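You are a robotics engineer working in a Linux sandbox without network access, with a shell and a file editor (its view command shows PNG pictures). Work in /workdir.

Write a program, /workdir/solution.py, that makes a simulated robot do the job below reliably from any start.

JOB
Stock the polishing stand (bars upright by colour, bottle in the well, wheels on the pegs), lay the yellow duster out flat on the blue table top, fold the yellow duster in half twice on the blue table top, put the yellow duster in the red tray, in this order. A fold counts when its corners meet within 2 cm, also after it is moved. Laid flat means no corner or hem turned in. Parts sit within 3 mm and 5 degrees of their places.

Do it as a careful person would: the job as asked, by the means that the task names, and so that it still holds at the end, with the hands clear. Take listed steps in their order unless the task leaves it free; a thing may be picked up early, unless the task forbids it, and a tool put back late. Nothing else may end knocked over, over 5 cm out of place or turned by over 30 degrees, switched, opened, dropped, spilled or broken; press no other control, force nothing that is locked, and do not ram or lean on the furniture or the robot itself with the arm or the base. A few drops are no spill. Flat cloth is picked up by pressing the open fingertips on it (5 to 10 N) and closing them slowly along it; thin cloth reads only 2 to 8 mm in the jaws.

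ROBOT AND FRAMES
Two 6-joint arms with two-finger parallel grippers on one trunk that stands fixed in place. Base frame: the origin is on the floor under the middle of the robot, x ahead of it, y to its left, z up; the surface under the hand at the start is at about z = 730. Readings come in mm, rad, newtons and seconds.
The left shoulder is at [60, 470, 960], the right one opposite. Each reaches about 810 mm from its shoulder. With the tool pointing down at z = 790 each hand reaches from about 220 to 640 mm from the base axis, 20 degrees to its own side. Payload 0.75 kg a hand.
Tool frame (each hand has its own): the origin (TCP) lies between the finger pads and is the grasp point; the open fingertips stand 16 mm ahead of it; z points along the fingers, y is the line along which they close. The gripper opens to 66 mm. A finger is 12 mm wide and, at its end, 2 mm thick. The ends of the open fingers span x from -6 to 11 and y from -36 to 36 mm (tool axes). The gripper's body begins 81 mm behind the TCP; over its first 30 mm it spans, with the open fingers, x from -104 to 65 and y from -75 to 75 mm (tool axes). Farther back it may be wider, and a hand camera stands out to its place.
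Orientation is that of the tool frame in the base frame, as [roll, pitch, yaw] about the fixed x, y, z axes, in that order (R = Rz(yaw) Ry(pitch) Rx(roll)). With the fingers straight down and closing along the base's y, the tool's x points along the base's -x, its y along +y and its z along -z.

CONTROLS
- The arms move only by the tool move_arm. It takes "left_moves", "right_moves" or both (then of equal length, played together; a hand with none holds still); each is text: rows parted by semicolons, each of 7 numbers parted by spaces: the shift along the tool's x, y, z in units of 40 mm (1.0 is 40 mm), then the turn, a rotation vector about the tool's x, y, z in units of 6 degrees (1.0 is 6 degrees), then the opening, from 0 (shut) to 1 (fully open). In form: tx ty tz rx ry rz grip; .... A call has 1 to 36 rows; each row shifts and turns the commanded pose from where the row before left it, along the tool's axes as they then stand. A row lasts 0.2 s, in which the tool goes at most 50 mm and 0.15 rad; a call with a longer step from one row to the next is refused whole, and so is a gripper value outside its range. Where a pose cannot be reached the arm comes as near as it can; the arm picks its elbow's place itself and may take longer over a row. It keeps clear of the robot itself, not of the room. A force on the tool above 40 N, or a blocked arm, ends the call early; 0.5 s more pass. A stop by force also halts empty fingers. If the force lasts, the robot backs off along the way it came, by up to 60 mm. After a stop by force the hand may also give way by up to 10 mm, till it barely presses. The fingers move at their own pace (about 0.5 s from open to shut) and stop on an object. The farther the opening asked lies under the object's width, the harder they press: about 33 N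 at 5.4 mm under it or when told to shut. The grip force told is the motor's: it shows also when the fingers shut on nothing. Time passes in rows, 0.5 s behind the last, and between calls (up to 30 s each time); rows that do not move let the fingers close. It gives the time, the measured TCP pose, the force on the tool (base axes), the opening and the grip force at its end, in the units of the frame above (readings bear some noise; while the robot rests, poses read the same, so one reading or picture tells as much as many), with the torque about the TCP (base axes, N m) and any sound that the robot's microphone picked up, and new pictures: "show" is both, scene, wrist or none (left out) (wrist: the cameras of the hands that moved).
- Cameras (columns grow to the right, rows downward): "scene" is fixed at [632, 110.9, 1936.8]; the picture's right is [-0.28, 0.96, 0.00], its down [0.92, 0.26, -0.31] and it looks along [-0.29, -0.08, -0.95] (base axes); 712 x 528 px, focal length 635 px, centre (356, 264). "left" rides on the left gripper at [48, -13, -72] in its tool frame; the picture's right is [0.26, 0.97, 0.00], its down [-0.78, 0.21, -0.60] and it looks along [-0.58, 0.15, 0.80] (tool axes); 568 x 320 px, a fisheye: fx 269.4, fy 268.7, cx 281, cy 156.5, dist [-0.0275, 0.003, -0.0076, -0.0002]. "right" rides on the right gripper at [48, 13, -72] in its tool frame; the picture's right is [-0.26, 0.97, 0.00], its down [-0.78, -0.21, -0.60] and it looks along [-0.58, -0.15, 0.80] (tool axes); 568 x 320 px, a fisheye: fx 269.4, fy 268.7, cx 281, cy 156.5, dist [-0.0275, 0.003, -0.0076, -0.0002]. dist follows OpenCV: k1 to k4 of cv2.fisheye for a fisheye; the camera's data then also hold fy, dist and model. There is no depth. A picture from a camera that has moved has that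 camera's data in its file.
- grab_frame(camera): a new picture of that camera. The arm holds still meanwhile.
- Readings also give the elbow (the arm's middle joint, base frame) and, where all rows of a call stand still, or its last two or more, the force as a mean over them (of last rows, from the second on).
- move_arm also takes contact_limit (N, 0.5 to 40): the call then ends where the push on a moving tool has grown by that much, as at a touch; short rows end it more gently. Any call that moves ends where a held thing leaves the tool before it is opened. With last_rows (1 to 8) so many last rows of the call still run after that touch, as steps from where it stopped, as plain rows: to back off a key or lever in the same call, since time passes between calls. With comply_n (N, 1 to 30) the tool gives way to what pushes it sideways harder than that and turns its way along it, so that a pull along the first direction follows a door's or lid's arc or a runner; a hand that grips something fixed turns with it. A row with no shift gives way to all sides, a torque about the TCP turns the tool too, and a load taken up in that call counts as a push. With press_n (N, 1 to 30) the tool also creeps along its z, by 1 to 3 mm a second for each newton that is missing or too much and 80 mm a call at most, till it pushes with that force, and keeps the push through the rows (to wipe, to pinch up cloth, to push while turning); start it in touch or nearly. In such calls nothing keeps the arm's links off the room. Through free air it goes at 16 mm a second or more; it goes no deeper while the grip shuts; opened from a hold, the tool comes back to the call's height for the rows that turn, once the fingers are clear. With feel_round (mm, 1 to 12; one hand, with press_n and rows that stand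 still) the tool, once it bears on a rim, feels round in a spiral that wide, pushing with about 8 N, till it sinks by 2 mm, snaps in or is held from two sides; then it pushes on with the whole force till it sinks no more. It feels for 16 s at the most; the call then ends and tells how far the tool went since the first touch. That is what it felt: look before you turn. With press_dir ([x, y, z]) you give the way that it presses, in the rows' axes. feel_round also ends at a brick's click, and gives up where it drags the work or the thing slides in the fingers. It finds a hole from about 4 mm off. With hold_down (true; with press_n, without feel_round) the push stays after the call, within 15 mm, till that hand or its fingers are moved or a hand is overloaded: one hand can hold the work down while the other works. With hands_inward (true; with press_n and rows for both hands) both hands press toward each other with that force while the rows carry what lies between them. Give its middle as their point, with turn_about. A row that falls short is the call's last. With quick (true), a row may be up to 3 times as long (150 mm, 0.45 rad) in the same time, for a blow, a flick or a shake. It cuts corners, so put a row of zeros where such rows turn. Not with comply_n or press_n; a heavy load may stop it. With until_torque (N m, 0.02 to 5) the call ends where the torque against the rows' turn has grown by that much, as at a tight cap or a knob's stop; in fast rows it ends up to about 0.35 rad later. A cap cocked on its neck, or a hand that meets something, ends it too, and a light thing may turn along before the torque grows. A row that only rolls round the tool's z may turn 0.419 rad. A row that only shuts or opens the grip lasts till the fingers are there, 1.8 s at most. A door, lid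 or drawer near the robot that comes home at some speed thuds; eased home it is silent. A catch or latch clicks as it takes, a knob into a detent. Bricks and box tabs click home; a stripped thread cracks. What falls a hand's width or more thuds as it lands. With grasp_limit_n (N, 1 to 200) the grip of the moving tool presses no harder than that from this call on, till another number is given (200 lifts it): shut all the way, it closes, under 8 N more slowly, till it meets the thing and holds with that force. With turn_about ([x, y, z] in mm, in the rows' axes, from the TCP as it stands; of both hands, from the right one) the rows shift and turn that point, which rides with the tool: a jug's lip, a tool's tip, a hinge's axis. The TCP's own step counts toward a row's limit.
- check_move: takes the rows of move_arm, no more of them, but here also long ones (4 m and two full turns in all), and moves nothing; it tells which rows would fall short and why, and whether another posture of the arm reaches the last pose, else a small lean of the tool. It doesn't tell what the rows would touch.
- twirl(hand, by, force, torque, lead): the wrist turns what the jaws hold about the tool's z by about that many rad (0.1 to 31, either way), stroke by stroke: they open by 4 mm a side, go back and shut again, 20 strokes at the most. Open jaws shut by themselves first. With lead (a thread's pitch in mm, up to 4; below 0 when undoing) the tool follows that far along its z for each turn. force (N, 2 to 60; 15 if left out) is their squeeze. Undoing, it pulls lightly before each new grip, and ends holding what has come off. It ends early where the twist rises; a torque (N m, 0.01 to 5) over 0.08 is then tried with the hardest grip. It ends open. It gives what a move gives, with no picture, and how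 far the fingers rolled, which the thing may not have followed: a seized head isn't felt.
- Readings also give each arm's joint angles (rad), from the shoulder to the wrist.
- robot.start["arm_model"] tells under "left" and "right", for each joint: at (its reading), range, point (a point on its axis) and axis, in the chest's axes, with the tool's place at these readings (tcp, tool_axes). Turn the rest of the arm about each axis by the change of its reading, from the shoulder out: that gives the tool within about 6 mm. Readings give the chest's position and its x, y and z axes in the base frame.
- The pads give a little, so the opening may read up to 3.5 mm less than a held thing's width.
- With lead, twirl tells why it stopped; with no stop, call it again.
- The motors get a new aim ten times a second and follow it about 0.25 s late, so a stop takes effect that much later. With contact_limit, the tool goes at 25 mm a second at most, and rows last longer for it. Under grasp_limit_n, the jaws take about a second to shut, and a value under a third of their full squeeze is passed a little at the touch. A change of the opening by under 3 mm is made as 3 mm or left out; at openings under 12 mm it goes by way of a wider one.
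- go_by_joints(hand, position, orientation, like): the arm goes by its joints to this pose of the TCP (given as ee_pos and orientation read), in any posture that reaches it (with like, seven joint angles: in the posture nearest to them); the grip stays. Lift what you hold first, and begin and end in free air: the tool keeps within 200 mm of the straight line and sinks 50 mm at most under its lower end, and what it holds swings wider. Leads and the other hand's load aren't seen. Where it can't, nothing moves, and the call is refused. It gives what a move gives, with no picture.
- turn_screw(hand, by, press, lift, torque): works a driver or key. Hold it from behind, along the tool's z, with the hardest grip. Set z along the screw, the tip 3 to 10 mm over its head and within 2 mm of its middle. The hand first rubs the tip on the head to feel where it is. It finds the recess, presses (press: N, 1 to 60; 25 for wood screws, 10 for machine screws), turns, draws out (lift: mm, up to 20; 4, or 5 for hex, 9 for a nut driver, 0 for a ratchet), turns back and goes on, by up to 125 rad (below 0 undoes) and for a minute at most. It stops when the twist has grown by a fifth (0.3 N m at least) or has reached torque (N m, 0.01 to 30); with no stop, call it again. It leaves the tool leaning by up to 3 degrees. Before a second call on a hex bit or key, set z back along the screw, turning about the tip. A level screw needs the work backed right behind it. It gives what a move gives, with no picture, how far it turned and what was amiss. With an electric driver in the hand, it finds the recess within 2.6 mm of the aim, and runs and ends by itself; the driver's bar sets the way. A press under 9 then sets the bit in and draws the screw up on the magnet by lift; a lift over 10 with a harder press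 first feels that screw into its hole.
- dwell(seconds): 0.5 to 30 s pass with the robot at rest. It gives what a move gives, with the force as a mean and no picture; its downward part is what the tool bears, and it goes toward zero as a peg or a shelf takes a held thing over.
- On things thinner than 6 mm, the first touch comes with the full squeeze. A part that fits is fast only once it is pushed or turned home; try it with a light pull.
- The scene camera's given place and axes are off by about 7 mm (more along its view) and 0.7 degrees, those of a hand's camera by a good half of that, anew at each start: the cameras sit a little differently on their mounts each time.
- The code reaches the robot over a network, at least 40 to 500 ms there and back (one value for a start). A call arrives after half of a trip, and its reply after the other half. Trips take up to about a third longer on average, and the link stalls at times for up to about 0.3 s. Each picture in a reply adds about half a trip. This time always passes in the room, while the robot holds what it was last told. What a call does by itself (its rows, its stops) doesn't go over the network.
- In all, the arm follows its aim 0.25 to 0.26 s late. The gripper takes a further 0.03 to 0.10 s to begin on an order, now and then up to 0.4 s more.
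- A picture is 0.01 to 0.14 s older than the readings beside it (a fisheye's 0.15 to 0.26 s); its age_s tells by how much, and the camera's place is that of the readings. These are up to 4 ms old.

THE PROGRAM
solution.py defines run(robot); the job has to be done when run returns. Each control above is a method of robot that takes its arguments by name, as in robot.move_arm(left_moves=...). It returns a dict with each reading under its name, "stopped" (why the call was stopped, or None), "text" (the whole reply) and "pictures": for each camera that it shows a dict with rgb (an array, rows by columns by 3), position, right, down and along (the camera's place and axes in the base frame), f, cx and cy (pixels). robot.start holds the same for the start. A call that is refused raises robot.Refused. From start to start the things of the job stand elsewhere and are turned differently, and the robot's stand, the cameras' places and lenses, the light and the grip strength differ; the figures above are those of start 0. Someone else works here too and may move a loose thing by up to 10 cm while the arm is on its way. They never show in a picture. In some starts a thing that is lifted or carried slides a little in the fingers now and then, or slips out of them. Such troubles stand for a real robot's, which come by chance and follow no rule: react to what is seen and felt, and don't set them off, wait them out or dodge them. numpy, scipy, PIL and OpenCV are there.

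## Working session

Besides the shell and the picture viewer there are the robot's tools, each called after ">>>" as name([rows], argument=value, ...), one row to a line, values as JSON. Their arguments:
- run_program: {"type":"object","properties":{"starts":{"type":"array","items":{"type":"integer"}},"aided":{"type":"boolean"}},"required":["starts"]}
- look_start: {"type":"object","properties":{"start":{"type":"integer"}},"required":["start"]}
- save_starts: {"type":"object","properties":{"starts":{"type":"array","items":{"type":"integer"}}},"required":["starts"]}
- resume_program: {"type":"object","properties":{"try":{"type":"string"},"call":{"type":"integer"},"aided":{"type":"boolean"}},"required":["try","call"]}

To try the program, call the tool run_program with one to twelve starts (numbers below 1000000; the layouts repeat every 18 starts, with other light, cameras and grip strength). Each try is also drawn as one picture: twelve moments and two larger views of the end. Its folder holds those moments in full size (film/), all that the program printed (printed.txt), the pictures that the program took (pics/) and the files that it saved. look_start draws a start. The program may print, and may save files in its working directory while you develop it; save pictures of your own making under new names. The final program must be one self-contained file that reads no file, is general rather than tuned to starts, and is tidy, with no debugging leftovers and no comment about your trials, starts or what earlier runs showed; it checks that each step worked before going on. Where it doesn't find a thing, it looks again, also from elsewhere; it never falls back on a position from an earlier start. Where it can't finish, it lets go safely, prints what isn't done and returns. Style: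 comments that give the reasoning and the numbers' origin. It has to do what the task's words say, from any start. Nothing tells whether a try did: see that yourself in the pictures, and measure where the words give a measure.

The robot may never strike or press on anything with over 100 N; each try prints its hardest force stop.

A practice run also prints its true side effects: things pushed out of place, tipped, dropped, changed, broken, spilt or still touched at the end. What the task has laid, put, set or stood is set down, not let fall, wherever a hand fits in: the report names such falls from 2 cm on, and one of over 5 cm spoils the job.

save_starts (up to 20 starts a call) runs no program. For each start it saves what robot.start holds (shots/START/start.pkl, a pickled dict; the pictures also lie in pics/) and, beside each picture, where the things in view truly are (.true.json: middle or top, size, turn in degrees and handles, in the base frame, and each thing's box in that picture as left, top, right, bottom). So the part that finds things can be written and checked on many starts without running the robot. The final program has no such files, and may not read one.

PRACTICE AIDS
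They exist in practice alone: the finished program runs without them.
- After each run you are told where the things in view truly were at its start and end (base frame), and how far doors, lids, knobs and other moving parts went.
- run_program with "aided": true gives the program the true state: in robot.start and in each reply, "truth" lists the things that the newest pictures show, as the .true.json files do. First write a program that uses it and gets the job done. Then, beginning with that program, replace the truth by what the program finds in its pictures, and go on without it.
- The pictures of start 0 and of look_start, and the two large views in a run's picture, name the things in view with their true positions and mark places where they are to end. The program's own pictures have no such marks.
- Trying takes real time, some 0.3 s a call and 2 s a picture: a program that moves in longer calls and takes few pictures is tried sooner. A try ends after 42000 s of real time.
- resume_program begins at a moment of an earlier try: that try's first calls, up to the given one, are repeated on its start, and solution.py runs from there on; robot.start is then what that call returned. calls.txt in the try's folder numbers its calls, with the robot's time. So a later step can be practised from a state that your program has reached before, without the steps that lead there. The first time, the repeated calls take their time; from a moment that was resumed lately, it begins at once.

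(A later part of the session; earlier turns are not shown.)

```bash
cd /workdir; python3 dev/seq.py 167 | cut -c1-250; grep -H -E "\] = |drift|LOST|passed its limit|\] grip |overhang|ONE|UNDONE|Error" runs/167_*/out.txt | sed -E 's/runs\/([0-9]+)_start([0-9]+)\/out.txt:\[([0-9]+) [^]]*\]/\2 \3/' | cut -c1-190
```

```text
180 29T70W73O60L98I98S100 FLAT
181 27T32T37W83L98I98L100I99O62I61L100 FLAT!48T39W59T46W57T47W78L81O48I49L59
183 29T60T48T48W42W75T56R56W81F!36I37W47T!49T40T38T46T60T38T46R44W69T60T59T63W75
184 29T51W74L!80L!81L100I100L101I101O54I54W99I100F93I93L99S101 FLAT!!!!49T44W48W53T59T56
186 23T41W53L81W83O63I63W98I99S102 FLAT
187 30T42T33T!34W33T68W70W79F78L99I99S101 FLAT
188 31T54W96I95L93I94O46L99I99S101 FLAT
190 26T43W44W68F75L99S101 FLAT27T22R23W!22T24R25W18T22T29T39T35T34T40W78L!80
192 27T43W82F82I82L101 FLAT52T!28T45W69W71T35T46T30T47T33T36T41W46W87
193 31T56W81L99S101 FLAT
194 28T56W70L!71L!70T38W33T33W40T46T44T39W58T!60T46T46T55T45T45T24T30T37R37T51W67
197 28T56T!56T45T45R45W63W54T50T31T31T77L95I95L97I96O!31T35T32T35T44R43W55T42T32T32
180 28 DONE the whole job
180 216 DONE stocking the stand
180 323 = fold_first [[75, 144, 24], [75, 138, 39], [75, -147, 16], [74, -144, 9]] top 39 GAP [(16, 6), (8, 3)] [146. 298.] short 6 fill 1.001 1 True
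180 323 overhang 25.62 skew 4.53
180 327 drift 40 -0.01 [[471, 12, 9], [472, 9, 16], [464, 290, 35], [465, 289, 19]]
180 327 grip 2.20 depth 19.98 last 2
180 329 drift 40 0.02 [[471, 12, 9], [472, 9, 16], [464, 161, 130], [461, 174, 128]]
180 334 = fold_second [[69, -71, 10], [68, -75, 4], [79, -71, 6], [76, -68, 3]] top 14 GAP [12 12] [150. 149.] short 6 fill 0.998 0 True
180 351 = into_tray [[73, -59, 12], [68, -74, 8], [77, -71, 9], [75, -66, 7]] top 22 GAP [16 16] [148. 149.] short 10 fill 0.994 0 True
180 358 DONE folding the duster and putting it in the tray
180 361 DONE stocking the stand
181 26 DONE the whole job
181 198 DONE stocking the stand
181 351 = fold_first [[69, 136, 31], [7, -91, 4], [54, -158, 7], [65, 116, 45]] top 45 GAP [(82, 82), (25, 20)] [146. 303.] short 5 fill 0.996 0 True
181 351 overhang 17.57 skew 8.25
181 354 LOST () ['attempt', 'see_to_duster', 'fold_and_stow', 'fold_second', 'check_hold']
181 358 = fold_second [[63, 133, 9], [6, -78, 4], [54, -145, 8], [50, 107, 58]] top 58 GAP [(82, 82), (57, 28)] [146. 278.] short 20 fill 0.988 -1 False
runs/167_start181/out.txt:    ok = _attempt(self, work, words); note('DONE' if ok else 'UNDONE', words); checkpoint(self)
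183 28 DONE the whole job
183 209 DONE stocking the stand
183 325 STOP stopped in row 2 (right hand): the force on the tool passed its limit 
183 325 LOST () ['<lambda>', 'lay_forward', 'fling', 'carry_both', 'bear']
183 365 LOST () ['<lambda>', 'trail', 'lay_trail', 'carry', 'bear']
runs/167_start183/out.txt:    ok = _attempt(self, work, words); note('DONE' if ok else 'UNDONE', words); checkpoint(self)
184 28 DONE the whole job
184 186 DONE stocking the stand
184 225 LOST () ['lay_back', 'take_hem', 'pinch_both', 'pinch', 'check_hold']
184 242 LOST () ['lay_back', 'take_hem', 'pinch_both', 'pinch', 'check_hold']
184 433 = fold_first [[69, -141, 4], [68, 127, 49], [68, 140, 36], [38, -117, 4]] top 49 GAP [(18, 13), (40, 40)] [150. 287.] short 8 fill 0.995 4 True
184 433 overhang 19.75 skew -0.70
184 436 ONE LAYER 1.60
184 437 LOST () ['_noted', 'attempt', 'see_to_duster', 'fold_and_stow', 'fold_second']
184 441 = fold_second [[69, -139, 4], [66, 123, 41], [66, 129, 39], [38, -114, 4]] top 41 GAP [(6, 6), (40, 40)] [148. 282.] short 7 fill 0.994 4 False
184 441 overhang 14.26 skew -0.95
184 444 ONE LAYER 1.90
184 445 LOST () ['_noted', 'attempt', 'see_to_duster', 'fold_and_stow', 'fold_second']
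184 449 = fold_second [[69, -140, 4], [67, 128, 33], [66, 130, 30], [37, -115, 4]] top 33 GAP [(4, 2), (40, 40)] [148. 284.] short 5 fill 0.995 4 False
184 449 overhang 9.00 skew -1.64
184 452 LOST () ['attempt', 'see_to_duster', 'fold_and_stow', 'fold_second', 'check_hold']
184 456 = fold_second [[69, -138, 4], [66, 126, 34], [66, 129, 31], [37, -114, 4]] top 34 GAP [(4, 3), (40, 40)] [148. 282.] short 5 fill 0.995 4 False
184 456 overhang 11.43 skew -7.17
184 459 LOST () ['attempt', 'see_to_duster', 'fold_and_stow', 'fold_second', 'check_hold']
184 463 = fold_second [[69, -138, 4], [66, 126, 34], [66, 128, 31], [37, -113, 4]] top 34 GAP [(4, 2), (40, 40)] [148. 281.] short 5 fill 0.996 4 False
runs/167_start184/out.txt:    ok = _attempt(self, work, words); note('DONE' if ok else 'UNDONE', words); checkpoint(self)
186 28 DONE the whole job
186 218 DONE stocking the stand
186 366 = fold_first [[65, -143, 10], [61, -140, 1], [60, 139, 29], [61, 137, 35]] top 39 GAP [(11, 6), (6, 2)] [146. 295.] short 5 fill 1.000 1 True
186 366 overhang 25.95 skew -2.08
186 370 drift 40 0.11 [[431, 64, 1], [436, 61, 10], [423, 341, 42], [421, 344, 39]]
186 370 grip 2.40 depth 16.83 last 18
186 372 drift 40 1.98 [[430, 65, 1], [434, 62, 10], [424, 174, 133], [428, 208, 141]]
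186 377 = fold_second [[65, -68, 3], [61, -65, 1], [63, -69, 7], [63, -71, 4]] top 14 GAP [7 7] [148. 150.] short 5 fill 0.996 1 True
186 393 = into_tray [[62, -71, 8], [60, -65, 5], [65, -65, 10], [63, -70, 10]] top 17 GAP [8 7] [149. 150.] short 5 fill 0.997 -3 True
186 400 DONE folding the duster and putting it in the tray
186 405 DONE stocking the stand
187 24 DONE the whole job
187 202 DONE stocking the stand
187 230 LOST () ['spread', '<lambda>', 'trail', 'pinch', 'check_hold']
187 374 = fold_first [[68, -141, 15], [56, 130, 31], [69, 139, 28], [63, -144, 5]] top 44 GAP [(17, 16), (12, 6)] [147. 294.] short 9 fill 0.994 2 True
187 374 overhang 23.97 skew 0.72
187 378 drift 41 -0.03 [[438, 9, 5], [443, 12, 15], [418, 283, 33], [430, 295, 30]]
187 378 grip 2.20 depth 17.23 last 4
187 380 drift 40 1.72 [[438, 11, 5], [443, 14, 15], [419, 168, 126], [430, 186, 139]]
187 385 = fold_second [[72, -51, 11], [54, -64, 14], [66, -67, 23], [66, -52, 2]] top 23 GAP [26 22] [149. 154.] short 14 fill 0.988 2 True
187 401 = into_tray [[72, -63, 15], [54, -62, 18], [67, -63, 28], [68, -61, 9]] top 28 GAP [19 18] [148. 152.] short 15 fill 0.991 -1 True
187 408 DONE folding the duster and putting it in the tray
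187 413 DONE stocking the stand
188 28 DONE the whole job
188 235 DONE stocking the stand
188 372 = fold_first [[78, 139, 24], [10, 80, 1], [69, -143, 1], [71, -134, 1]] top 42 GAP [(93, 90), (9, 9)] [148. 290.] short 6 fill 1.001 1 True
188 372 overhang 23.43 skew 2.47
188 376 drift 40 0.55 [[470, 108, 1], [470, 117, 1], [471, 393, 37], [404, 334, 5]]
188 376 grip 2.50 depth 17.90 last 26
188 378 drift 40 4.53 [[468, 111, 1], [470, 119, 1], [457, 219, 136], [409, 259, 78]]
188 383 = fold_second [[73, -72, 10], [8, -2, 5], [70, -65, 1], [72, -57, 1]] top 26 GAP [96 96] [149. 148.] short 8 fill 0.994 -1 True
188 399 = into_tray [[74, -73, 8], [11, -3, 9], [74, -70, 5], [75, -70, 6]] top 22 GAP [94 94] [147. 148.] short 5 fill 0.999 -2 True
188 406 DONE folding the duster and putting it in the tray
188 411 DONE stocking the stand
190 28 DONE the whole job
190 184 DONE stocking the stand
190 301 = fold_first [[68, -142, 5], [71, -134, 3], [61, 147, 20], [72, 141, 32]] top 38 GAP [(9, 9), (17, 13)] [147. 287.] short 12 fill 0.999 0 True
190 301 overhang 29.59 skew 2.20
190 305 drift 40 5.05 [[438, 14, 5], [440, 23, 3], [430, 308, 34], [440, 299, 38]]
190 305 grip 2.30 depth 26.79 last 10
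190 307 drift 40 0.21 [[438, 15, 5], [440, 24, 3], [430, 183, 138], [434, 179, 135]]
190 312 = fold_second [[65, -58, 3], [70, -49, 2], [61, -78, 8], [67, -62, 3]] top 19 GAP [31 30] [147. 157.] short 13 fill 0.983 2 False
190 349 LOST () ['lay_back', 'take_hem', 'pinch_both', 'pinch', 'check_hold']
190 486 LOST () ['lay_back', 'take_hem', 'pinch_both', 'pinch', 'check_hold']
runs/167_start190/out.txt:    ok = _attempt(self, work, words); note('DONE' if ok else 'UNDONE', words); checkpoint(self)
192 26 DONE the whole job
192 182 DONE stocking the stand
192 276 = fold_first [[73, -150, 1], [80, 131, 28], [55, 149, 24], [79, -135, 4]] top 44 GAP [(32, 31), (16, 16)] [148. 298.] short 21 fill 0.997 -1 False
192 284 LOST () ['<lambda>', 'trail', 'lay_trail', 'carry', 'bear']
runs/167_start192/out.txt:    ok = _attempt(self, work, words); note('DONE' if ok else 'UNDONE', words); checkpoint(self)
193 28 DONE the whole job
193 184 DONE stocking the stand
193 284 = fold_first [[78, -137, 1], [75, -142, 1], [77, 139, 42], [69, 139, 37]] top 42 GAP [(5, 5), (9, 8)] [148. 290.] short 5 fill 0.997 2 True
193 284 overhang 25.29 skew 0.08
193 288 drift 40 1.45 [[456, 67, 1], [454, 63, 1], [448, 341, 46], [440, 341, 42]]
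193 288 grip 2.30 depth 18.88 last 18
193 290 drift 40 2.15 [[454, 68, 1], [453, 64, 2], [455, 196, 139], [447, 200, 136]]
193 295 = fold_second [[79, -64, 1], [80, -68, 2], [79, -74, 5], [72, -69, 7]] top 27 GAP [11 10] [148. 150.] short 6 fill 0.996 0 True
193 311 = into_tray [[77, -66, 5], [79, -69, 6], [77, -73, 9], [73, -62, 11]] top 22 GAP [12 11] [147. 149.] short 6 fill 1.000 -4 True
193 318 DONE folding the duster and putting it in the tray
193 323 DONE stocking the stand
194 28 DONE the whole job
194 184 DONE stocking the stand
194 224 LOST () ['<lambda>', 'lay_back', 'fling', 'carry_both', 'bear']
194 242 LOST () ['<lambda>', 'lay_back', 'fling', 'carry_both', 'bear']
194 360 LOST () ['spread', '<lambda>', 'trail', 'pinch', 'check_hold']
runs/167_start194/out.txt:    ok = _attempt(self, work, words); note('DONE' if ok else 'UNDONE', words); checkpoint(self)
197 28 DONE the whole job
197 210 DONE stocking the stand
197 227 LOST () ['spread', '<lambda>', 'trail', 'pinch', 'check_hold']
197 409 STOP stopped in row 3 (right hand): the force on the tool passed its limit 
197 409 LOST () ['<lambda>', 'lay_forward', 'fling', 'carry_both', 'bear']
runs/167_start197/out.txt:    ok = _attempt(self, work, words); note('DONE' if ok else 'UNDONE', words); checkpoint(self)
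```

```bash
cd /workdir && ls -l --time-style=full-iso runs/167_start*/film.png | awk '{print $6,$7,$9}'; tail -2 runs/167_start197/out.txt | cut -c1-200; cat runs/167_start192/printed.txt; sed -n '/= fold_first/,/DOING T!T/p' runs/167_start192/out.txt | cut -c1-260; grep -B12 -A3 "passed its limit" runs/167_start183/out.txt runs/167_start197/out.txt -h | cut -c1-230
```

```text
1970-01-01 00:00:00.000000000 runs/167_start180/film.png
1970-01-01 00:00:00.000000000 runs/167_start181/film.png
1970-01-01 00:00:00.000000000 runs/167_start183/film.png
1970-01-01 00:00:00.000000000 runs/167_start184/film.png
1970-01-01 00:00:00.000000000 runs/167_start186/film.png
1970-01-01 00:00:00.000000000 runs/167_start187/film.png
1970-01-01 00:00:00.000000000 runs/167_start188/film.png
1970-01-01 00:00:00.000000000 runs/167_start190/film.png
1970-01-01 00:00:00.000000000 runs/167_start192/film.png
1970-01-01 00:00:00.000000000 runs/167_start193/film.png
1970-01-01 00:00:00.000000000 runs/167_start194/film.png
1970-01-01 00:00:00.000000000 runs/167_start197/film.png
<run_path>.Timeout

The duster came out untidy, and is spread anew.
[276 663s 1562w] = fold_first [[73, -150, 1], [80, 131, 28], [55, 149, 24], [79, -135, 4]] top 44 GAP [(32, 31), (16, 16)] [148. 298.] short 21 fill 0.997 -1 False
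[276 663s 1562w] LAYERS fold_first 6,15,3 -14,300,23 11,281,27 top 44
[276 663s 1562w] CHECKPOINT 
[277 663s 1564w] SPREAD? CLOTH [[443, -51, 1], [454, 230, 28], [429, 249, 24], [449, -36, 4]] top 44.00 open 0.52
[277 663s 1564w] RECT [148.1 298.8] [21.4  2.6  4.9  8.5] 209.99 [(0.7, 0.9), (0.9, 0.9), (1.8, 0.7)] [(292, False), (291, True), (136, False), (140, False), (286, False), (144, False)]
[277 663s 1564w] CHECKPOINT 
[277 663s 1564w] DOING T
[281 673s 1578w] pressed left [307.4 231.1 730.7] [-1.8  0.1  0.8] [-3.6  2.1 15.3] heading 5.95 lean 0.00
[282 680s 1612w] pinched left [-1.2 -0.3  1.1] [-0.8  1.6  8.9] 4.40
[282 680s 1613w] CARRY TIGHT left -2.41 0.27
[284 692s 1673w] STOP stopped in row 20 (left hand): the arm was blocked (hand on something 
[284 692s 1673w] LOST () ['<lambda>', 'trail', 'lay_trail', 'carry', 'bear']
[287 700s 1692w] AIM left [ 20.   25.3 -15. ]
[288 700s 1694w] SPREAD? CLOTH [[410, -125, 6], [386, 128, 1], [395, 164, 1], [329, -61, 5]] top 24.00 open 0.35
[288 700s 1694w] RECT [124.5 249.7] [223.9   1.1  12.8 335. ] 154.53 [(2.9, 0.5), (3.4, 0.4)] [(136, False), (108, False), (119, False)]
[288 700s 1694w] CHECKPOINT 
[288 700s 1694w] DOING T!T
[306 704s 1601w] run 225.00 145.25
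[313 727s 1679w] SPREAD? CLOTH [[549, 62, 1], [538, 317, 23], [277, 285, 22], [305, 156, 1]] top 23.00 open 0.80
[313 727s 1680w] RECT [290.5 249.1] [ 5.8 24.8  7.4  1.7] 263.09 [(1.2, 0.4), (0.9, 0.7), (1.5, 0.5)] [(291, True), (263, False), (264, True), (222, False), (168, False), (291, False)]
[313 727s 1680w] CHECKPOINT 
[313 727s 1696w] DOING TTTWWTRWF
[313 727s 1696w] HEM [547.9  59.4] [328.5  93.1] 0.72 0.88
[317 752s 1718w] pressed right [342.6 103.1 734.6] [2.7 3.3 4.6] [-1.3 -3.7  6.8] heading 61.26 lean 18.00
[318 760s 1743w] pinched right [4.7 4.9 4.6] [0.7 0.3 9.3] 2.10
[322 769s 1784w] pressed left [534.5  74.7 735.7] [ 0.2 -0.1  5.7] [-9.9  7.8 10.7] heading -18.74 lean 12.00
[323 777s 1826w] pinched left [ 0.8 -5.7  2. ] [-2.5  1.4  8.6] 1.30
[323 777s 1826w] run 0.00 188.94 401.41 152.64
[323 777s 1827w] CARRY TIGHT left 4.98 0.08
[325 787s 1875w] STOP stopped in row 2 (right hand): the force on the tool passed its limit 
[325 787s 1875w] LOST () ['<lambda>', 'lay_forward', 'fling', 'carry_both', 'bear']
[328 797s 1901w] AIM right [-44.   46.3  15. ]
[334 815s 1945w] AIM left [-1.2 37.7  3. ]
--
[390 993s 2254w] IRON [556.8 347.7] 23.34
[394 1004s 2271w] unroll left [514.6 301.5   2.5] [21.5 18.7  1.3]
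[397 1010s 2278w] SPREAD? CLOTH [[551, 58, 1], [523, 318, 1], [273, 360, 3], [307, 91, 1]] top 13.00 open 0.95
[397 1010s 2278w] RECT [290.4 290.8] [ 3.4 23.3  4.3 21.6] 286.45 [(1.9, 0.6), (0.7, 0.8), (3.4, 0.2)] [(242, False), (259, False), (268, False), (265, False), (259, False), (93, False)]
[397 1010s 2278w] CHECKPOINT 
[397 1010s 2278w] DOING TT!TTRWWTTTTLILIO
[397 1010s 2278w] HEM [276.9 355.3] [270.4  98.6] 0.40 0.00
[401 1021s 2289w] pressed right [289.7 118.8 733.7] [-0.1  3.   3.7] [-3.5 -8.7  9.7] heading 88.55 lean 18.00
[402 1025s 2298w] pinched right [1.  4.5 3.6] [-2.3 -6.2  7.8] 2.30
[406 1035s 2329w] pressed left [290.  339.1 732.1] [-1.5 -0.4  2.1] [-1.3  2.2 14.6] heading -91.45 lean 0.00
[407 1037s 2339w] pinched left [-1.  -0.8  2.2] [-0.2  0.9  8.5] 2.30
[407 1037s 2339w] run 0.00 213.06 459.54 127.74
[409 1046s 2374w] STOP stopped in row 3 (right hand): the force on the tool passed its limit 
[409 1046s 2374w] LOST () ['<lambda>', 'lay_forward', 'fling', 'carry_both', 'bear']
[412 1054s 2393w] AIM right [-33.   29.1 -10.2]
[417 1070s 2425w] AIM left [ 5.2 33.5 10.1]
```

```bash
cd /workdir && cat > dev/main_t.py <<'E'
def run(robot):
    w = Worker(robot); w.park(); print("parked")
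E
./b.sh main_t
```

```text
(no output)
```

>>> resume_program(try="167_start193", call=1)

```text
start 193: the program crashed; ended at 4 s after 0 calls; force stops 0; side effects: none; picture: runs/168_start193/film.png
truly, at the start (base frame, mm): compound bar middle [331.0, -152.0, 766.0], turned -89.0 degrees; compound bar middle [346.0, -207.0, 766.0], turned 66.0 degrees; compound bar middle [370.0, -64.0, 766.0], turned -139.0 degrees; felt wheel middle [334.0, 11.0, 739.0], turned -6.0 degrees; felt wheel middle [254.0, -54.0, 739.0], turned 64.0 degrees; felt wheel middle [299.0, -312.0, 739.0], turned -128.0 degrees; polish bottle middle [408.0, -325.0, 770.0], turned 42.0 degrees; yellow duster middle [420.0, 159.0, 748.0], its own corners [[432.0, 133.0, 731.0], [394.0, 35.0, 732.0], [372.0, 189.0, 760.0], [495.0, 254.0, 731.0]], 32% lying open; blue table top top [442.0, 130.0, 730.0], turned 90.0 degrees; red tray top [400.0, 425.0, 734.0], turned 90.0 degrees; red tray middle [400.0, 425.0, 742.0], turned -90.0 degrees
truly, at the end (base frame, mm): compound bar middle [331.0, -152.0, 766.0], turned -89.0 degrees; compound bar middle [346.0, -207.0, 766.0], turned 66.0 degrees; compound bar middle [370.0, -64.0, 766.0], turned -139.0 degrees; felt wheel middle [334.0, 11.0, 739.0], turned -6.0 degrees; felt wheel middle [254.0, -54.0, 739.0], turned 64.0 degrees; felt wheel middle [299.0, -312.0, 739.0], turned -128.0 degrees; polish bottle middle [408.0, -325.0, 770.0], turned 42.0 degrees; yellow duster middle [420.0, 159.0, 748.0], its own corners [[432.0, 133.0, 731.0], [394.0, 35.0, 732.0], [372.0, 189.0, 760.0], [495.0, 254.0, 731.0]], 32% lying open; blue table top top [442.0, 130.0, 730.0], turned 90.0 degrees; red tray top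 [400.0, 425.0, 734.0], turned 90.0 degrees; brown spares box left lid wing middle [282.0, -635.0, 731.0], turned to 0.0 degrees (shut 90.0, open 0.0); brown spares box lid middle [378.0, -638.0, 731.0], turned to 0.0 degrees (shut 90.0, open 0.0); brown spares box left back ear middle [272.0, -745.0, 731.0], turned to 0.0 degrees (shut 90.0, open 0.0); brown spares box lid flap middle [378.0, -537.0, 731.0], turned to 0.0 degrees (shut 90.0, open 0.0); brown spares box back wall middle [378.0, -745.0, 731.0], turned to -0.0 degrees (shut 90.0, open 0.0); white tray middle [142.0, 732.0, 740.0], turned 0.0 degrees
truly, parts that move: brown spares box left lid wing turns from 90 (shut) to 0 (open) degrees: 0 at the start, 0 to 0 on the way, 0 at the end; brown spares box lid turns from 90 (shut) to 0 (open) degrees: 0 at the start, 0 to 0 on the way, 0 at the end; brown spares box left back ear turns from 90 (shut) to 0 (open) degrees: 0 at the start, 0 to 0 on the way, 0 at the end; brown spares box lid flap turns from 90 (shut) to 0 (open) degrees: 0 at the start, 0 to 0 on the way, 0 at the end; brown spares box back wall turns from 90 (shut) to 0 (open) degrees: -0 at the start, -0 to -0 on the way, -0 at the end
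Traceback (most recent call last):
  File "solution.py", line 2864, in run
    w = Worker(robot); w.park(); print("parked")
  File "solution.py", line 1044, in __init__
    super().__init__(robot)
    ~~~~~~~~~~~~~~~~^^^^^^^
  File "solution.py", line 653, in __init__
    self.given = {"scene": given_pose(pictures["scene"])}
                                      ~~~~~~~~^^^^^^^^^
KeyError: 'scene'
```

```bash
cd /workdir && python3 build.py
```

```text
(no output)
```

```bash
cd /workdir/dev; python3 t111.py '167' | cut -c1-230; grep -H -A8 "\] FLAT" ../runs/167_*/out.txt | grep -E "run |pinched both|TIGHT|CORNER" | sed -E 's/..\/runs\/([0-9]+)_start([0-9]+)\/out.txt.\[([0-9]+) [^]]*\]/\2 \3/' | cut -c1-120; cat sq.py
```

```text
167_180 #0 type0 z   1, 11, 15,  3 diag 410 415| F1   1, -3,  7    0,  6,-15 | 12/12 | 16/16    2, -5,  2   -7, -8,  1   -2,  7,  5
167_181 #0 type0 z  18, 11, 11,  2 diag 403 411| F1  47,-67,  3    4, 20,-14 | 277/277   47,-67,  4   46,185, 54   59,210,  5
167_184 #0 type0 z   1,  4,  8,  1 diag 381 413| F1  33,-22,  0   -1, 13,-13 | 267/266   34,-22,  0   11,241, 30   10,243, 27
167_186 #0 type0 z   1,  7,  4,  1 diag 413 416| F1   5, -3,  9   -1,  2, -6 | 7/7 | 8/7    2, -6,  3    3, -6,  5    5, -1,  5
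167_187 #0 type0 z   1, 14,  1, 15 diag 392 406| F1   5,  3, 10   13, 10, -3 | 26/22 | 19/18    4, -2,  6  -14,  0,  9   -1, -2, 19
167_188 #0 type1 z  18,  1,  2, 14 diag 406 388| F1   1,  9,  0  -67,-60,-23 | 96/96 | 94/94    1,  0,  1    0, -3,  3  -61, 69,  4
167_190 #0 type1 z   1,  1,  1,  1 diag 412 410| F1   3,  8, -2   11, -6, 12 | 31/30    4,  9, -1   -4,-20,  5    2, -4,  0
167_192 #0 type1 z   6,  1,  1,  9 diag 414 405| F1   6, 15,  3   25,-19,  4
167_193 #0 type1 z   1,  1,  1,  1 diag 416 410| F1  -2, -5,  0   -8,  0, -5 | 11/10 | 12/11    1, -3,  1   -1, -7,  4   -4,  4,  6
180 305 CORNER flat [] [268.9, 228.6] [-0.687, 0.727]
180 314 pinched both 5.10 2.40
180 316 run 230.00
181 333 CORNER flat [] [266.8, 164.5] [-0.707, 0.707]
181 342 pinched both 3.80 4.50
181 344 run 230.00
184 415 CORNER flat [411, 413, 415] [276.3, 265.3] [-0.7, 0.714]
184 424 pinched both 2.40 4.10
184 426 run 215.00
186 348 CORNER flat [] [266.3, 252.7] [-0.707, 0.707]
186 357 pinched both 4.20 3.60
186 359 run 230.00
187 356 CORNER flat [] [270.2, 225.6] [-0.679, 0.734]
187 365 pinched both 3.00 2.80
187 367 run 196.15
188 354 CORNER flat [350, 352, 354] [273.5, 312.1] [-0.707, 0.707]
188 363 pinched both 2.80 2.80
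188 365 run 165.00
190 283 CORNER flat [] [269.1, 221.8] [-0.7, 0.714]
190 292 pinched both 3.00 4.60
190 294 run 230.00
192 258 CORNER flat [254, 256, 258] [273.6, 183.9] [-0.691, 0.723]
192 267 pinched both 5.20 3.00
192 269 run 193.11
193 266 CORNER flat [] [271.7, 251.1] [-0.708, 0.706]
193 275 pinched both 3.20 2.30
193 277 run 230.00
"""sq.py cols res run_startN[:from:to] ... : spreading states with the pinches that followed"""
from sv import *
ims=[];labels=[]; res=float(sys.argv[2]); num=lambda s:[float(x) for x in re.findall(r'-?\d+\.?\d*',s)]
for a in sys.argv[3:]:
    a=a.split(':'); d='/workdir/runs/'+a[0]; blocks=re.split(r'(?=\[\d+ \S+ \S+\] SPREAD\?)',open(d+'/out.txt').read())[1:]
    for b in blocks[int(a[1]) if len(a)>1 else 1:int(a[2]) if len(a)>2 else 99]:
        b=b.split('] FLAT')[0]; n=int(b[1:].split()[0]); v=load(d+'/v%03d.pkl'%n); im=topview(v,res,marks=False).astype(float); im=np.ascontiguousarray((im*235/np.percentile(im,99)).clip(0,255).astype(np.uint8)); ty=v.d['given']['table'][1]
        U=lambda q:(int((q[1]-ty+210)/res),int((q[0]-190)/res))
        for t in v.truth:
            if t['name']=='yellow duster':
                for k,c in enumerate(t['own_corners']): u=U(v.lift(v.project(np.array(c)),2)); cv2.circle(im,u,2,(255,0,255),-1); cv2.putText(im,'%d:%d'%(k,c[2]-730),(u[0]+3,u[1]-3),0,.3,(200,0,200),1)
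        for l in b.split('\n'):
            if '] pressed' in l: cv2.circle(im,U(num(l.split('pressed')[1])),4,(255,0,0) if 'left' in l else (0,130,0),1)
        m=re.search(r'DOING (\S+)',b); ims.append(im); labels.append(a[0].split('start')[1]+' %d '%n+(m.group(1)[-1] if m else '')+'!'*('LOST' in b))
show(ims,int(sys.argv[1]),1,labels)
```

```bash
cd /workdir/dev && cat > t113.py <<'E'
"""corner states (height / retraction) through the moves once the duster is a sheet"""
import re,glob,ast,numpy as np,sys
for d in sorted(glob.glob('/workdir/runs/%s_*'%sys.argv[1])):
    blocks=re.split(r'(?=\[\d+ \S+ \S+\] SPREAD\?)',open(d+'/out.txt').read())[1:]
    last='';out=[]
    for b in blocks:
        m=re.search(r'CLOTH (\[\[.*\]\]) top \S+ open (\S+)',b)
        if not m: continue
        c=np.array(ast.literal_eval(m.group(1)),float); op=float(m.group(2))
        if op>0.92:
            loc=c[:,:2]-c[:,:2].mean(0); o=[int(np.argmax(loc@s)) for s in ((-1,-1),(1,-1),(1,1),(-1,1))]
            D=np.linalg.norm(c[:,None,:2]-c[:,:2],axis=2)
            A=[];y=[]
            for i in range(4):
                for j in range(i):
                    r=np.zeros(4); dg=(i-j)==2; r[[i,j]]=1 if dg else .707; A.append(r); y.append((413 if dg else 292)-D[i,j])
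            ret=np.linalg.lstsq(np.array(A),y,rcond=None)[0]
            out.append(last+':'+' '.join('%s%d%s'%('aBcD'[k],c[k,2],'/%d'%ret[k] if ret[k]>14 else '') for k in o))
        elif out and not out[-1].endswith('..'): out.append(last+'..')
        m=re.search(r'DOING (\S+)',b); last=m.group(1)[-1] if m else '#'
        if '] FLAT' in b: out.append('FLAT'); break
    print(d.split('start')[1],' | '.join(out))
E
python3 t113.py '16[3-7]'
```

```text
108 F:c1 B6 a2 D1 | FLAT
109 L:B1 c1 D1 a1 | FLAT
110 W:D1/31 a1 B1 c19/21 | I:D1/22 a1 B1 c1 | F:D1/22 a1 B1 c1 | I:D1/24 a1 B1 c1 | F.. | L:D1/25 a4 B1/19 c1 | I:D1/24 a4 B1/20 c1 | O.. | L:a1 D11 c2 B15/14 | FLAT
111 L:c13/42 D2 a1 B1 | I:c13/43 D2 a1 B1 | L:c14/42 D1 a1 B1 | I:c8/34 D1 a1 B1 | O.. | L:c13 B1/36 a1 D16/17 | I:c13 B1/37 a1 D12 | L.. | I:c6/22 B1/42 a1 D14 | O.. | L:B14 c3 D4/73 a8/16 | I:B14 c1 D3/77 a8/14 | L:B1/18 c3 D2/72 a8/16 | I:B2 c2 D2/77 a7 | O..
112 L:a1 D2 c8 B1 | FLAT
113 W:B4 a4 D8 c1 | I:B2 a4 D8 c1 | FLAT
115 L:c2 B20 a1 D10 | I:c2 B20 a1 D4 | FLAT
116 L:a1/75 D2 c1 B2/25 | I:a1/78 D2 c1 B2/25 | F.. | L:a1/44 D3 c1 B1/26 | I:a1 D3 c1 B1 | FLAT
118 L:c1/34 D1/17 a2 B1 | FLAT
120 L:D1 c2 B26/24 a21 | I:D1 c2 B23/21 a16 | FLAT
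121 L:D1 a1 B4 c1 | FLAT
123 L:c2 B8 a1 D1 | FLAT
126 L:c1 B15 a1 D1 | S:c1 B16 a1 D1 | FLAT
127 I:B22/22 c23/17 D3/45 a1 | O..
128 W:D1/26 a1 B4 c4 | I:D2/39 a1 B4 c4 | L:D1/19 a1 B5 c1 | F.. | L:c10 D1 a1 B1 | I:c10 D1 a1 B1 | S:c10 D1 a1 B1 | FLAT
129 FLAT
132 L:c15 D3 a1 B2 | I:c15 D3 a1 B1 | FLAT
133 
134 L:a1 D2 c1 B1/16 | FLAT
135 W:c7 B7 a1 D2/14
137 W:a1/83 B1 c1 D1/22 | I:a1/85 B1 c1 D1/22 | L.. | W:a6 B1 c1 D7/17 | S:a6 B1 c1 D5 | FLAT
138 L:c6 D1 a1 B3/16 | I:c6 D1 a1 B1 | S:c5 D1 a1 B1 | FLAT
140 
142 
144 F:a1 D1 c3 B15 | FLAT
145 
146 L:c3 D1/23 a8 B1/31 | I:c1 D1/25 a8 B1/28 | L:c1 D1/31 a12 B7 | I:c1 D1/31 a12 B7 | O.. | L:D23/22 c10 B11 a1 | I:D17 c10 B11 a1 | S:D17 c10 B11 a1 | FLAT
147 
148 
151 W:c1 B20 a2 D1/16 | I:c1 B20 a2 D1 | S:c1 B20 a2 D1 | FLAT
152 W:c11 D1 a1 B17
154 F:a5 D1/20 c1 B11 | I:a5 D1/20 c1 B11 | S:a5 D1/15 c1 B15 | FLAT
156 W:c1/28 D1 a6 B1/16
157 L:D1 a2 B6 c2 | FLAT
158 I:B14 a2 D5/14 c1 | L:B25/21 a1 D4 c8 | I:B21 a1 D4 c8 | S:B21 a2 D4 c4 | FLAT
161 L:a1 B1 c1 D1 | FLAT
162 W:a1 D1/34 c9/17 B4/29 | I:a1 D1/41 c10 B4/15 | L:a2 D1/38 c10 B0/14 | I:a2 D1/41 c10 B0 | L..
163 W:a3 B16 c1 D1/44 | I:a3/16 B16 c1 D1/39 | L:B3 c1 D1/22 a3 | I:B3 c1 D1 a3 | S:B5 c1 D1 a2 | FLAT
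164 L:a5 B1 c2 D1/29 | I:a5 B1 c2 D1/22 | L:B1/50 c1 D1 a2 | I:B1/54 c1 D1 a2 | O..
165 W:a1 B1/15 c5 D1/82 | I:a1 B1 c5 D1/81 | F.. | W:D4/45 a1 B1 c8
166 L:a1 D1 c1 B1
168 
169 W:a2 D4 c1 B12 | S:a1 D5 c1 B12 | FLAT
170 W:c1 B3 a1 D11 | FLAT
172 L:B2 a1 D15 c5 | I:B1 a1 D15 c5 | S:B1 a1 D17 c2 | FLAT
174 W:B21/16 a5 D2 c1/16 | S:B23 a5 D2 c1 | FLAT
176 L:D1/72 a1 B1 c24/25 | I:D1/78 a1 B1 c21/16 | L:D1/76 a1 B1 c23/16 | I:D1/77 a1 B1 c22/14 | O.. | W:a6 D8 c1 B25/15 | FLAT
179 
180 L:D1 c11 B15 a4 | I:D1 c11 B15 a4 | S:D1 c11 B15 a3 | FLAT
181 L:c1 B2/52 a1 D1 | I:c1 B4/50 a1 D1 | L:c1 B1/36 a1 D5 | I:c1 B1/42 a1 D5 | O.. | L:B18 c11 D11 a2 | FLAT
183 
184 L:a1 D20/16 c3 B1 | I:a1 D20/16 c3 B1 | L:a1 D20/22 c4 B1 | I:a1 D20/21 c4 B1 | O.. | W:D1/34 a11 B20 c1 | I:D1/37 a12 B16 c1 | F.. | L:D1/31 a5 B4 c1 | S:D1/29 a4 B8 c1 | FLAT
186 W:B1 a7 D8 c3 | I:B1 a7 D8 c1 | S:B1 a7 D4 c1 | FLAT
187 L:D1 a15 B1/22 c20 | I:D1 a16 B1/24 c17 | S:D1 a14 B1/18 c15 | FLAT
188 W:B1/20 a3 D8 c1/79 | I:B1/21 a3 D8 c1/81 | L.. | L:c24/18 D1/22 a2 B13 | I:c24/18 D1/22 a2 B13 | S:c18 D1/19 a2 B14 | FLAT
190 L:a1 B1 c1 D1 | S:a1 B1 c1 D1 | FLAT
192 L:a6 D1 c1 B9 | FLAT
193 L:a1 B1 c1 D1/14 | S:a1 B1 c1 D1 | FLAT
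194 
197 L:D1/50 a1 B1/45 c2 | I:D1/50 a1 B1/47 c1 | L:D1/46 a1 B1/46 c3 | I:D1/48 a1 B1/49 c3 | O..
```

```bash
cd /workdir/dev && cat > t114.py <<'E'
"""corner heights from the wrist views"""
from dry import *
import glob,re,pickle,ast,sys
tiles=[]
for d in sorted(glob.glob('/workdir/runs/167_*')):
    for l in open(d+'/out.txt'):
        m=re.search(r'CORNER (\S+) (\[.*?\]) (\[.*?\]) (\[.*?\])',l)
        if not m: continue
        ns,c,out=(np.array(ast.literal_eval(m.group(k))) for k in (2,3,4))
        if not len(ns): continue
        T=[];E=[]
        for n in ns:
            v=load(d+'/v%03d.pkl'%n); o=cloth_in(v,0).outline; o=o[norm(o-c)<50]; T.append(((o-c)@out).max(initial=-99)); E.append(v.pose.p)
            g=np.array([[[c[0]+i,c[1]+j,730] for j in np.arange(-50,50,.6)] for i in np.arange(-50,50,.6)])-np.r_[25*out,0]
            im=v.colours(v.project(g.reshape(-1,3))).reshape(167,167,3); tiles.append(np.ascontiguousarray((im*235/np.percentile(im,99)).clip(0,255).astype(np.uint8)))
        a=np.array([t for t in v.truth if t['name']=='yellow duster'][0]['own_corners'])-(*c,730); a=a[norm(a[:,:2])<120]
        cv2.putText(tiles[-3],d[-3:]+m.group(1)[:6],(2,12),0,.45,(255,255,255),1)
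        H=lambda i,j:(T[i]-T[j])/((E[j]-E[i])[:2]@out+T[i]-T[j])*(E[i][2]-730)
        print(d[-3:],m.group(1),np.round(T,1),'h %.1f %.1f | %.1f'%(H(0,1),H(1,2),H(0,2)),'eye',round(E[0][2]-730),'true',[(round(p[:2]@out),round(p[2])) for p in a])
tiles+=[tiles[0]*0]*(-len(tiles)%9)
cv2.imwrite('/workdir/v/b.png',np.vstack([np.hstack(tiles[i:i+9]) for i in range(0,len(tiles),9)])[...,::-1])
E
python3 t114.py; python3 sq.py 8 2.4 167_start194:4:24 167_start197:1:12 167_start190:8:21 167_start192:12:20
```

```text
180 fold_second [ 1.8  0.1 -1.8] h 4.2 5.7 | 4.9 eye 169 true [(-9, 10), (-7, 4), (-2, 6), (-6, 3)]
180 into_tray [ 4.3  0.8 -2.4] h 10.0 11.6 | 10.5 eye 188 true [(-14, 12), (-7, 8), (-2, 9), (-7, 7)]
184 flat [-3.2 -3.4 -4. ] h 0.7 2.3 | 1.6 eye 202 true [(1, 1)]
186 fold_second [ 0.9 -0.5 -1.7] h 4.5 4.0 | 4.2 eye 188 true [(-11, 3), (-15, 1), (-11, 7), (-9, 4)]
186 into_tray [ 0.8 -2.  -4.8] h 8.4 9.4 | 8.9 eye 190 true [(-13, 8), (-19, 5), (-15, 10), (-12, 10)]
187 fold_second [14.5  6.3 -2.6] h 20.5 24.7 | 22.5 eye 177 true [(-21, 11), (-25, 14), (-14, 23), (-25, 2)]
187 into_tray [  6.2  -2.4 -10.7] h 23.0 24.5 | 23.8 eye 183 true [(-14, 15), (-28, 18), (-18, 28), (-18, 9)]
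188 flat [ -9.6 -10.9 -13.4] h 5.4 8.6 | 7.2 eye 211 true [(-9, 14)]
188 fold_second [ 1.  -2.5 -5.1] h 10.8 8.2 | 9.5 eye 192 true [(-4, 10), (-100, 5), (-12, 1), (-16, 1)]
188 into_tray [-0.7 -3.3 -6.2] h 8.0 9.7 | 8.7 eye 189 true [(-2, 8), (-96, 9), (-4, 5), (-3, 6)]
190 fold_second [-0.6 -3.5 -6.6] h 7.2 9.2 | 8.1 eye 165 true [(-23, 3), (-27, 2), (-11, 8), (-19, 3)]
192 flat [-0.2 -2.  -3.4] h 7.3 5.2 | 6.1 eye 207 true [(-5, 9)]
193 fold_second [-0.7 -2.7 -3.7] h 6.1 3.1 | 4.6 eye 190 true [(-7, 1), (-4, 2), (0, 5), (-9, 7)]
193 into_tray [ 1.6 -1.8 -4.7] h 10.1 10.0 | 10.1 eye 193 true [(-6, 5), (-3, 6), (-2, 9), (-12, 11)]
```

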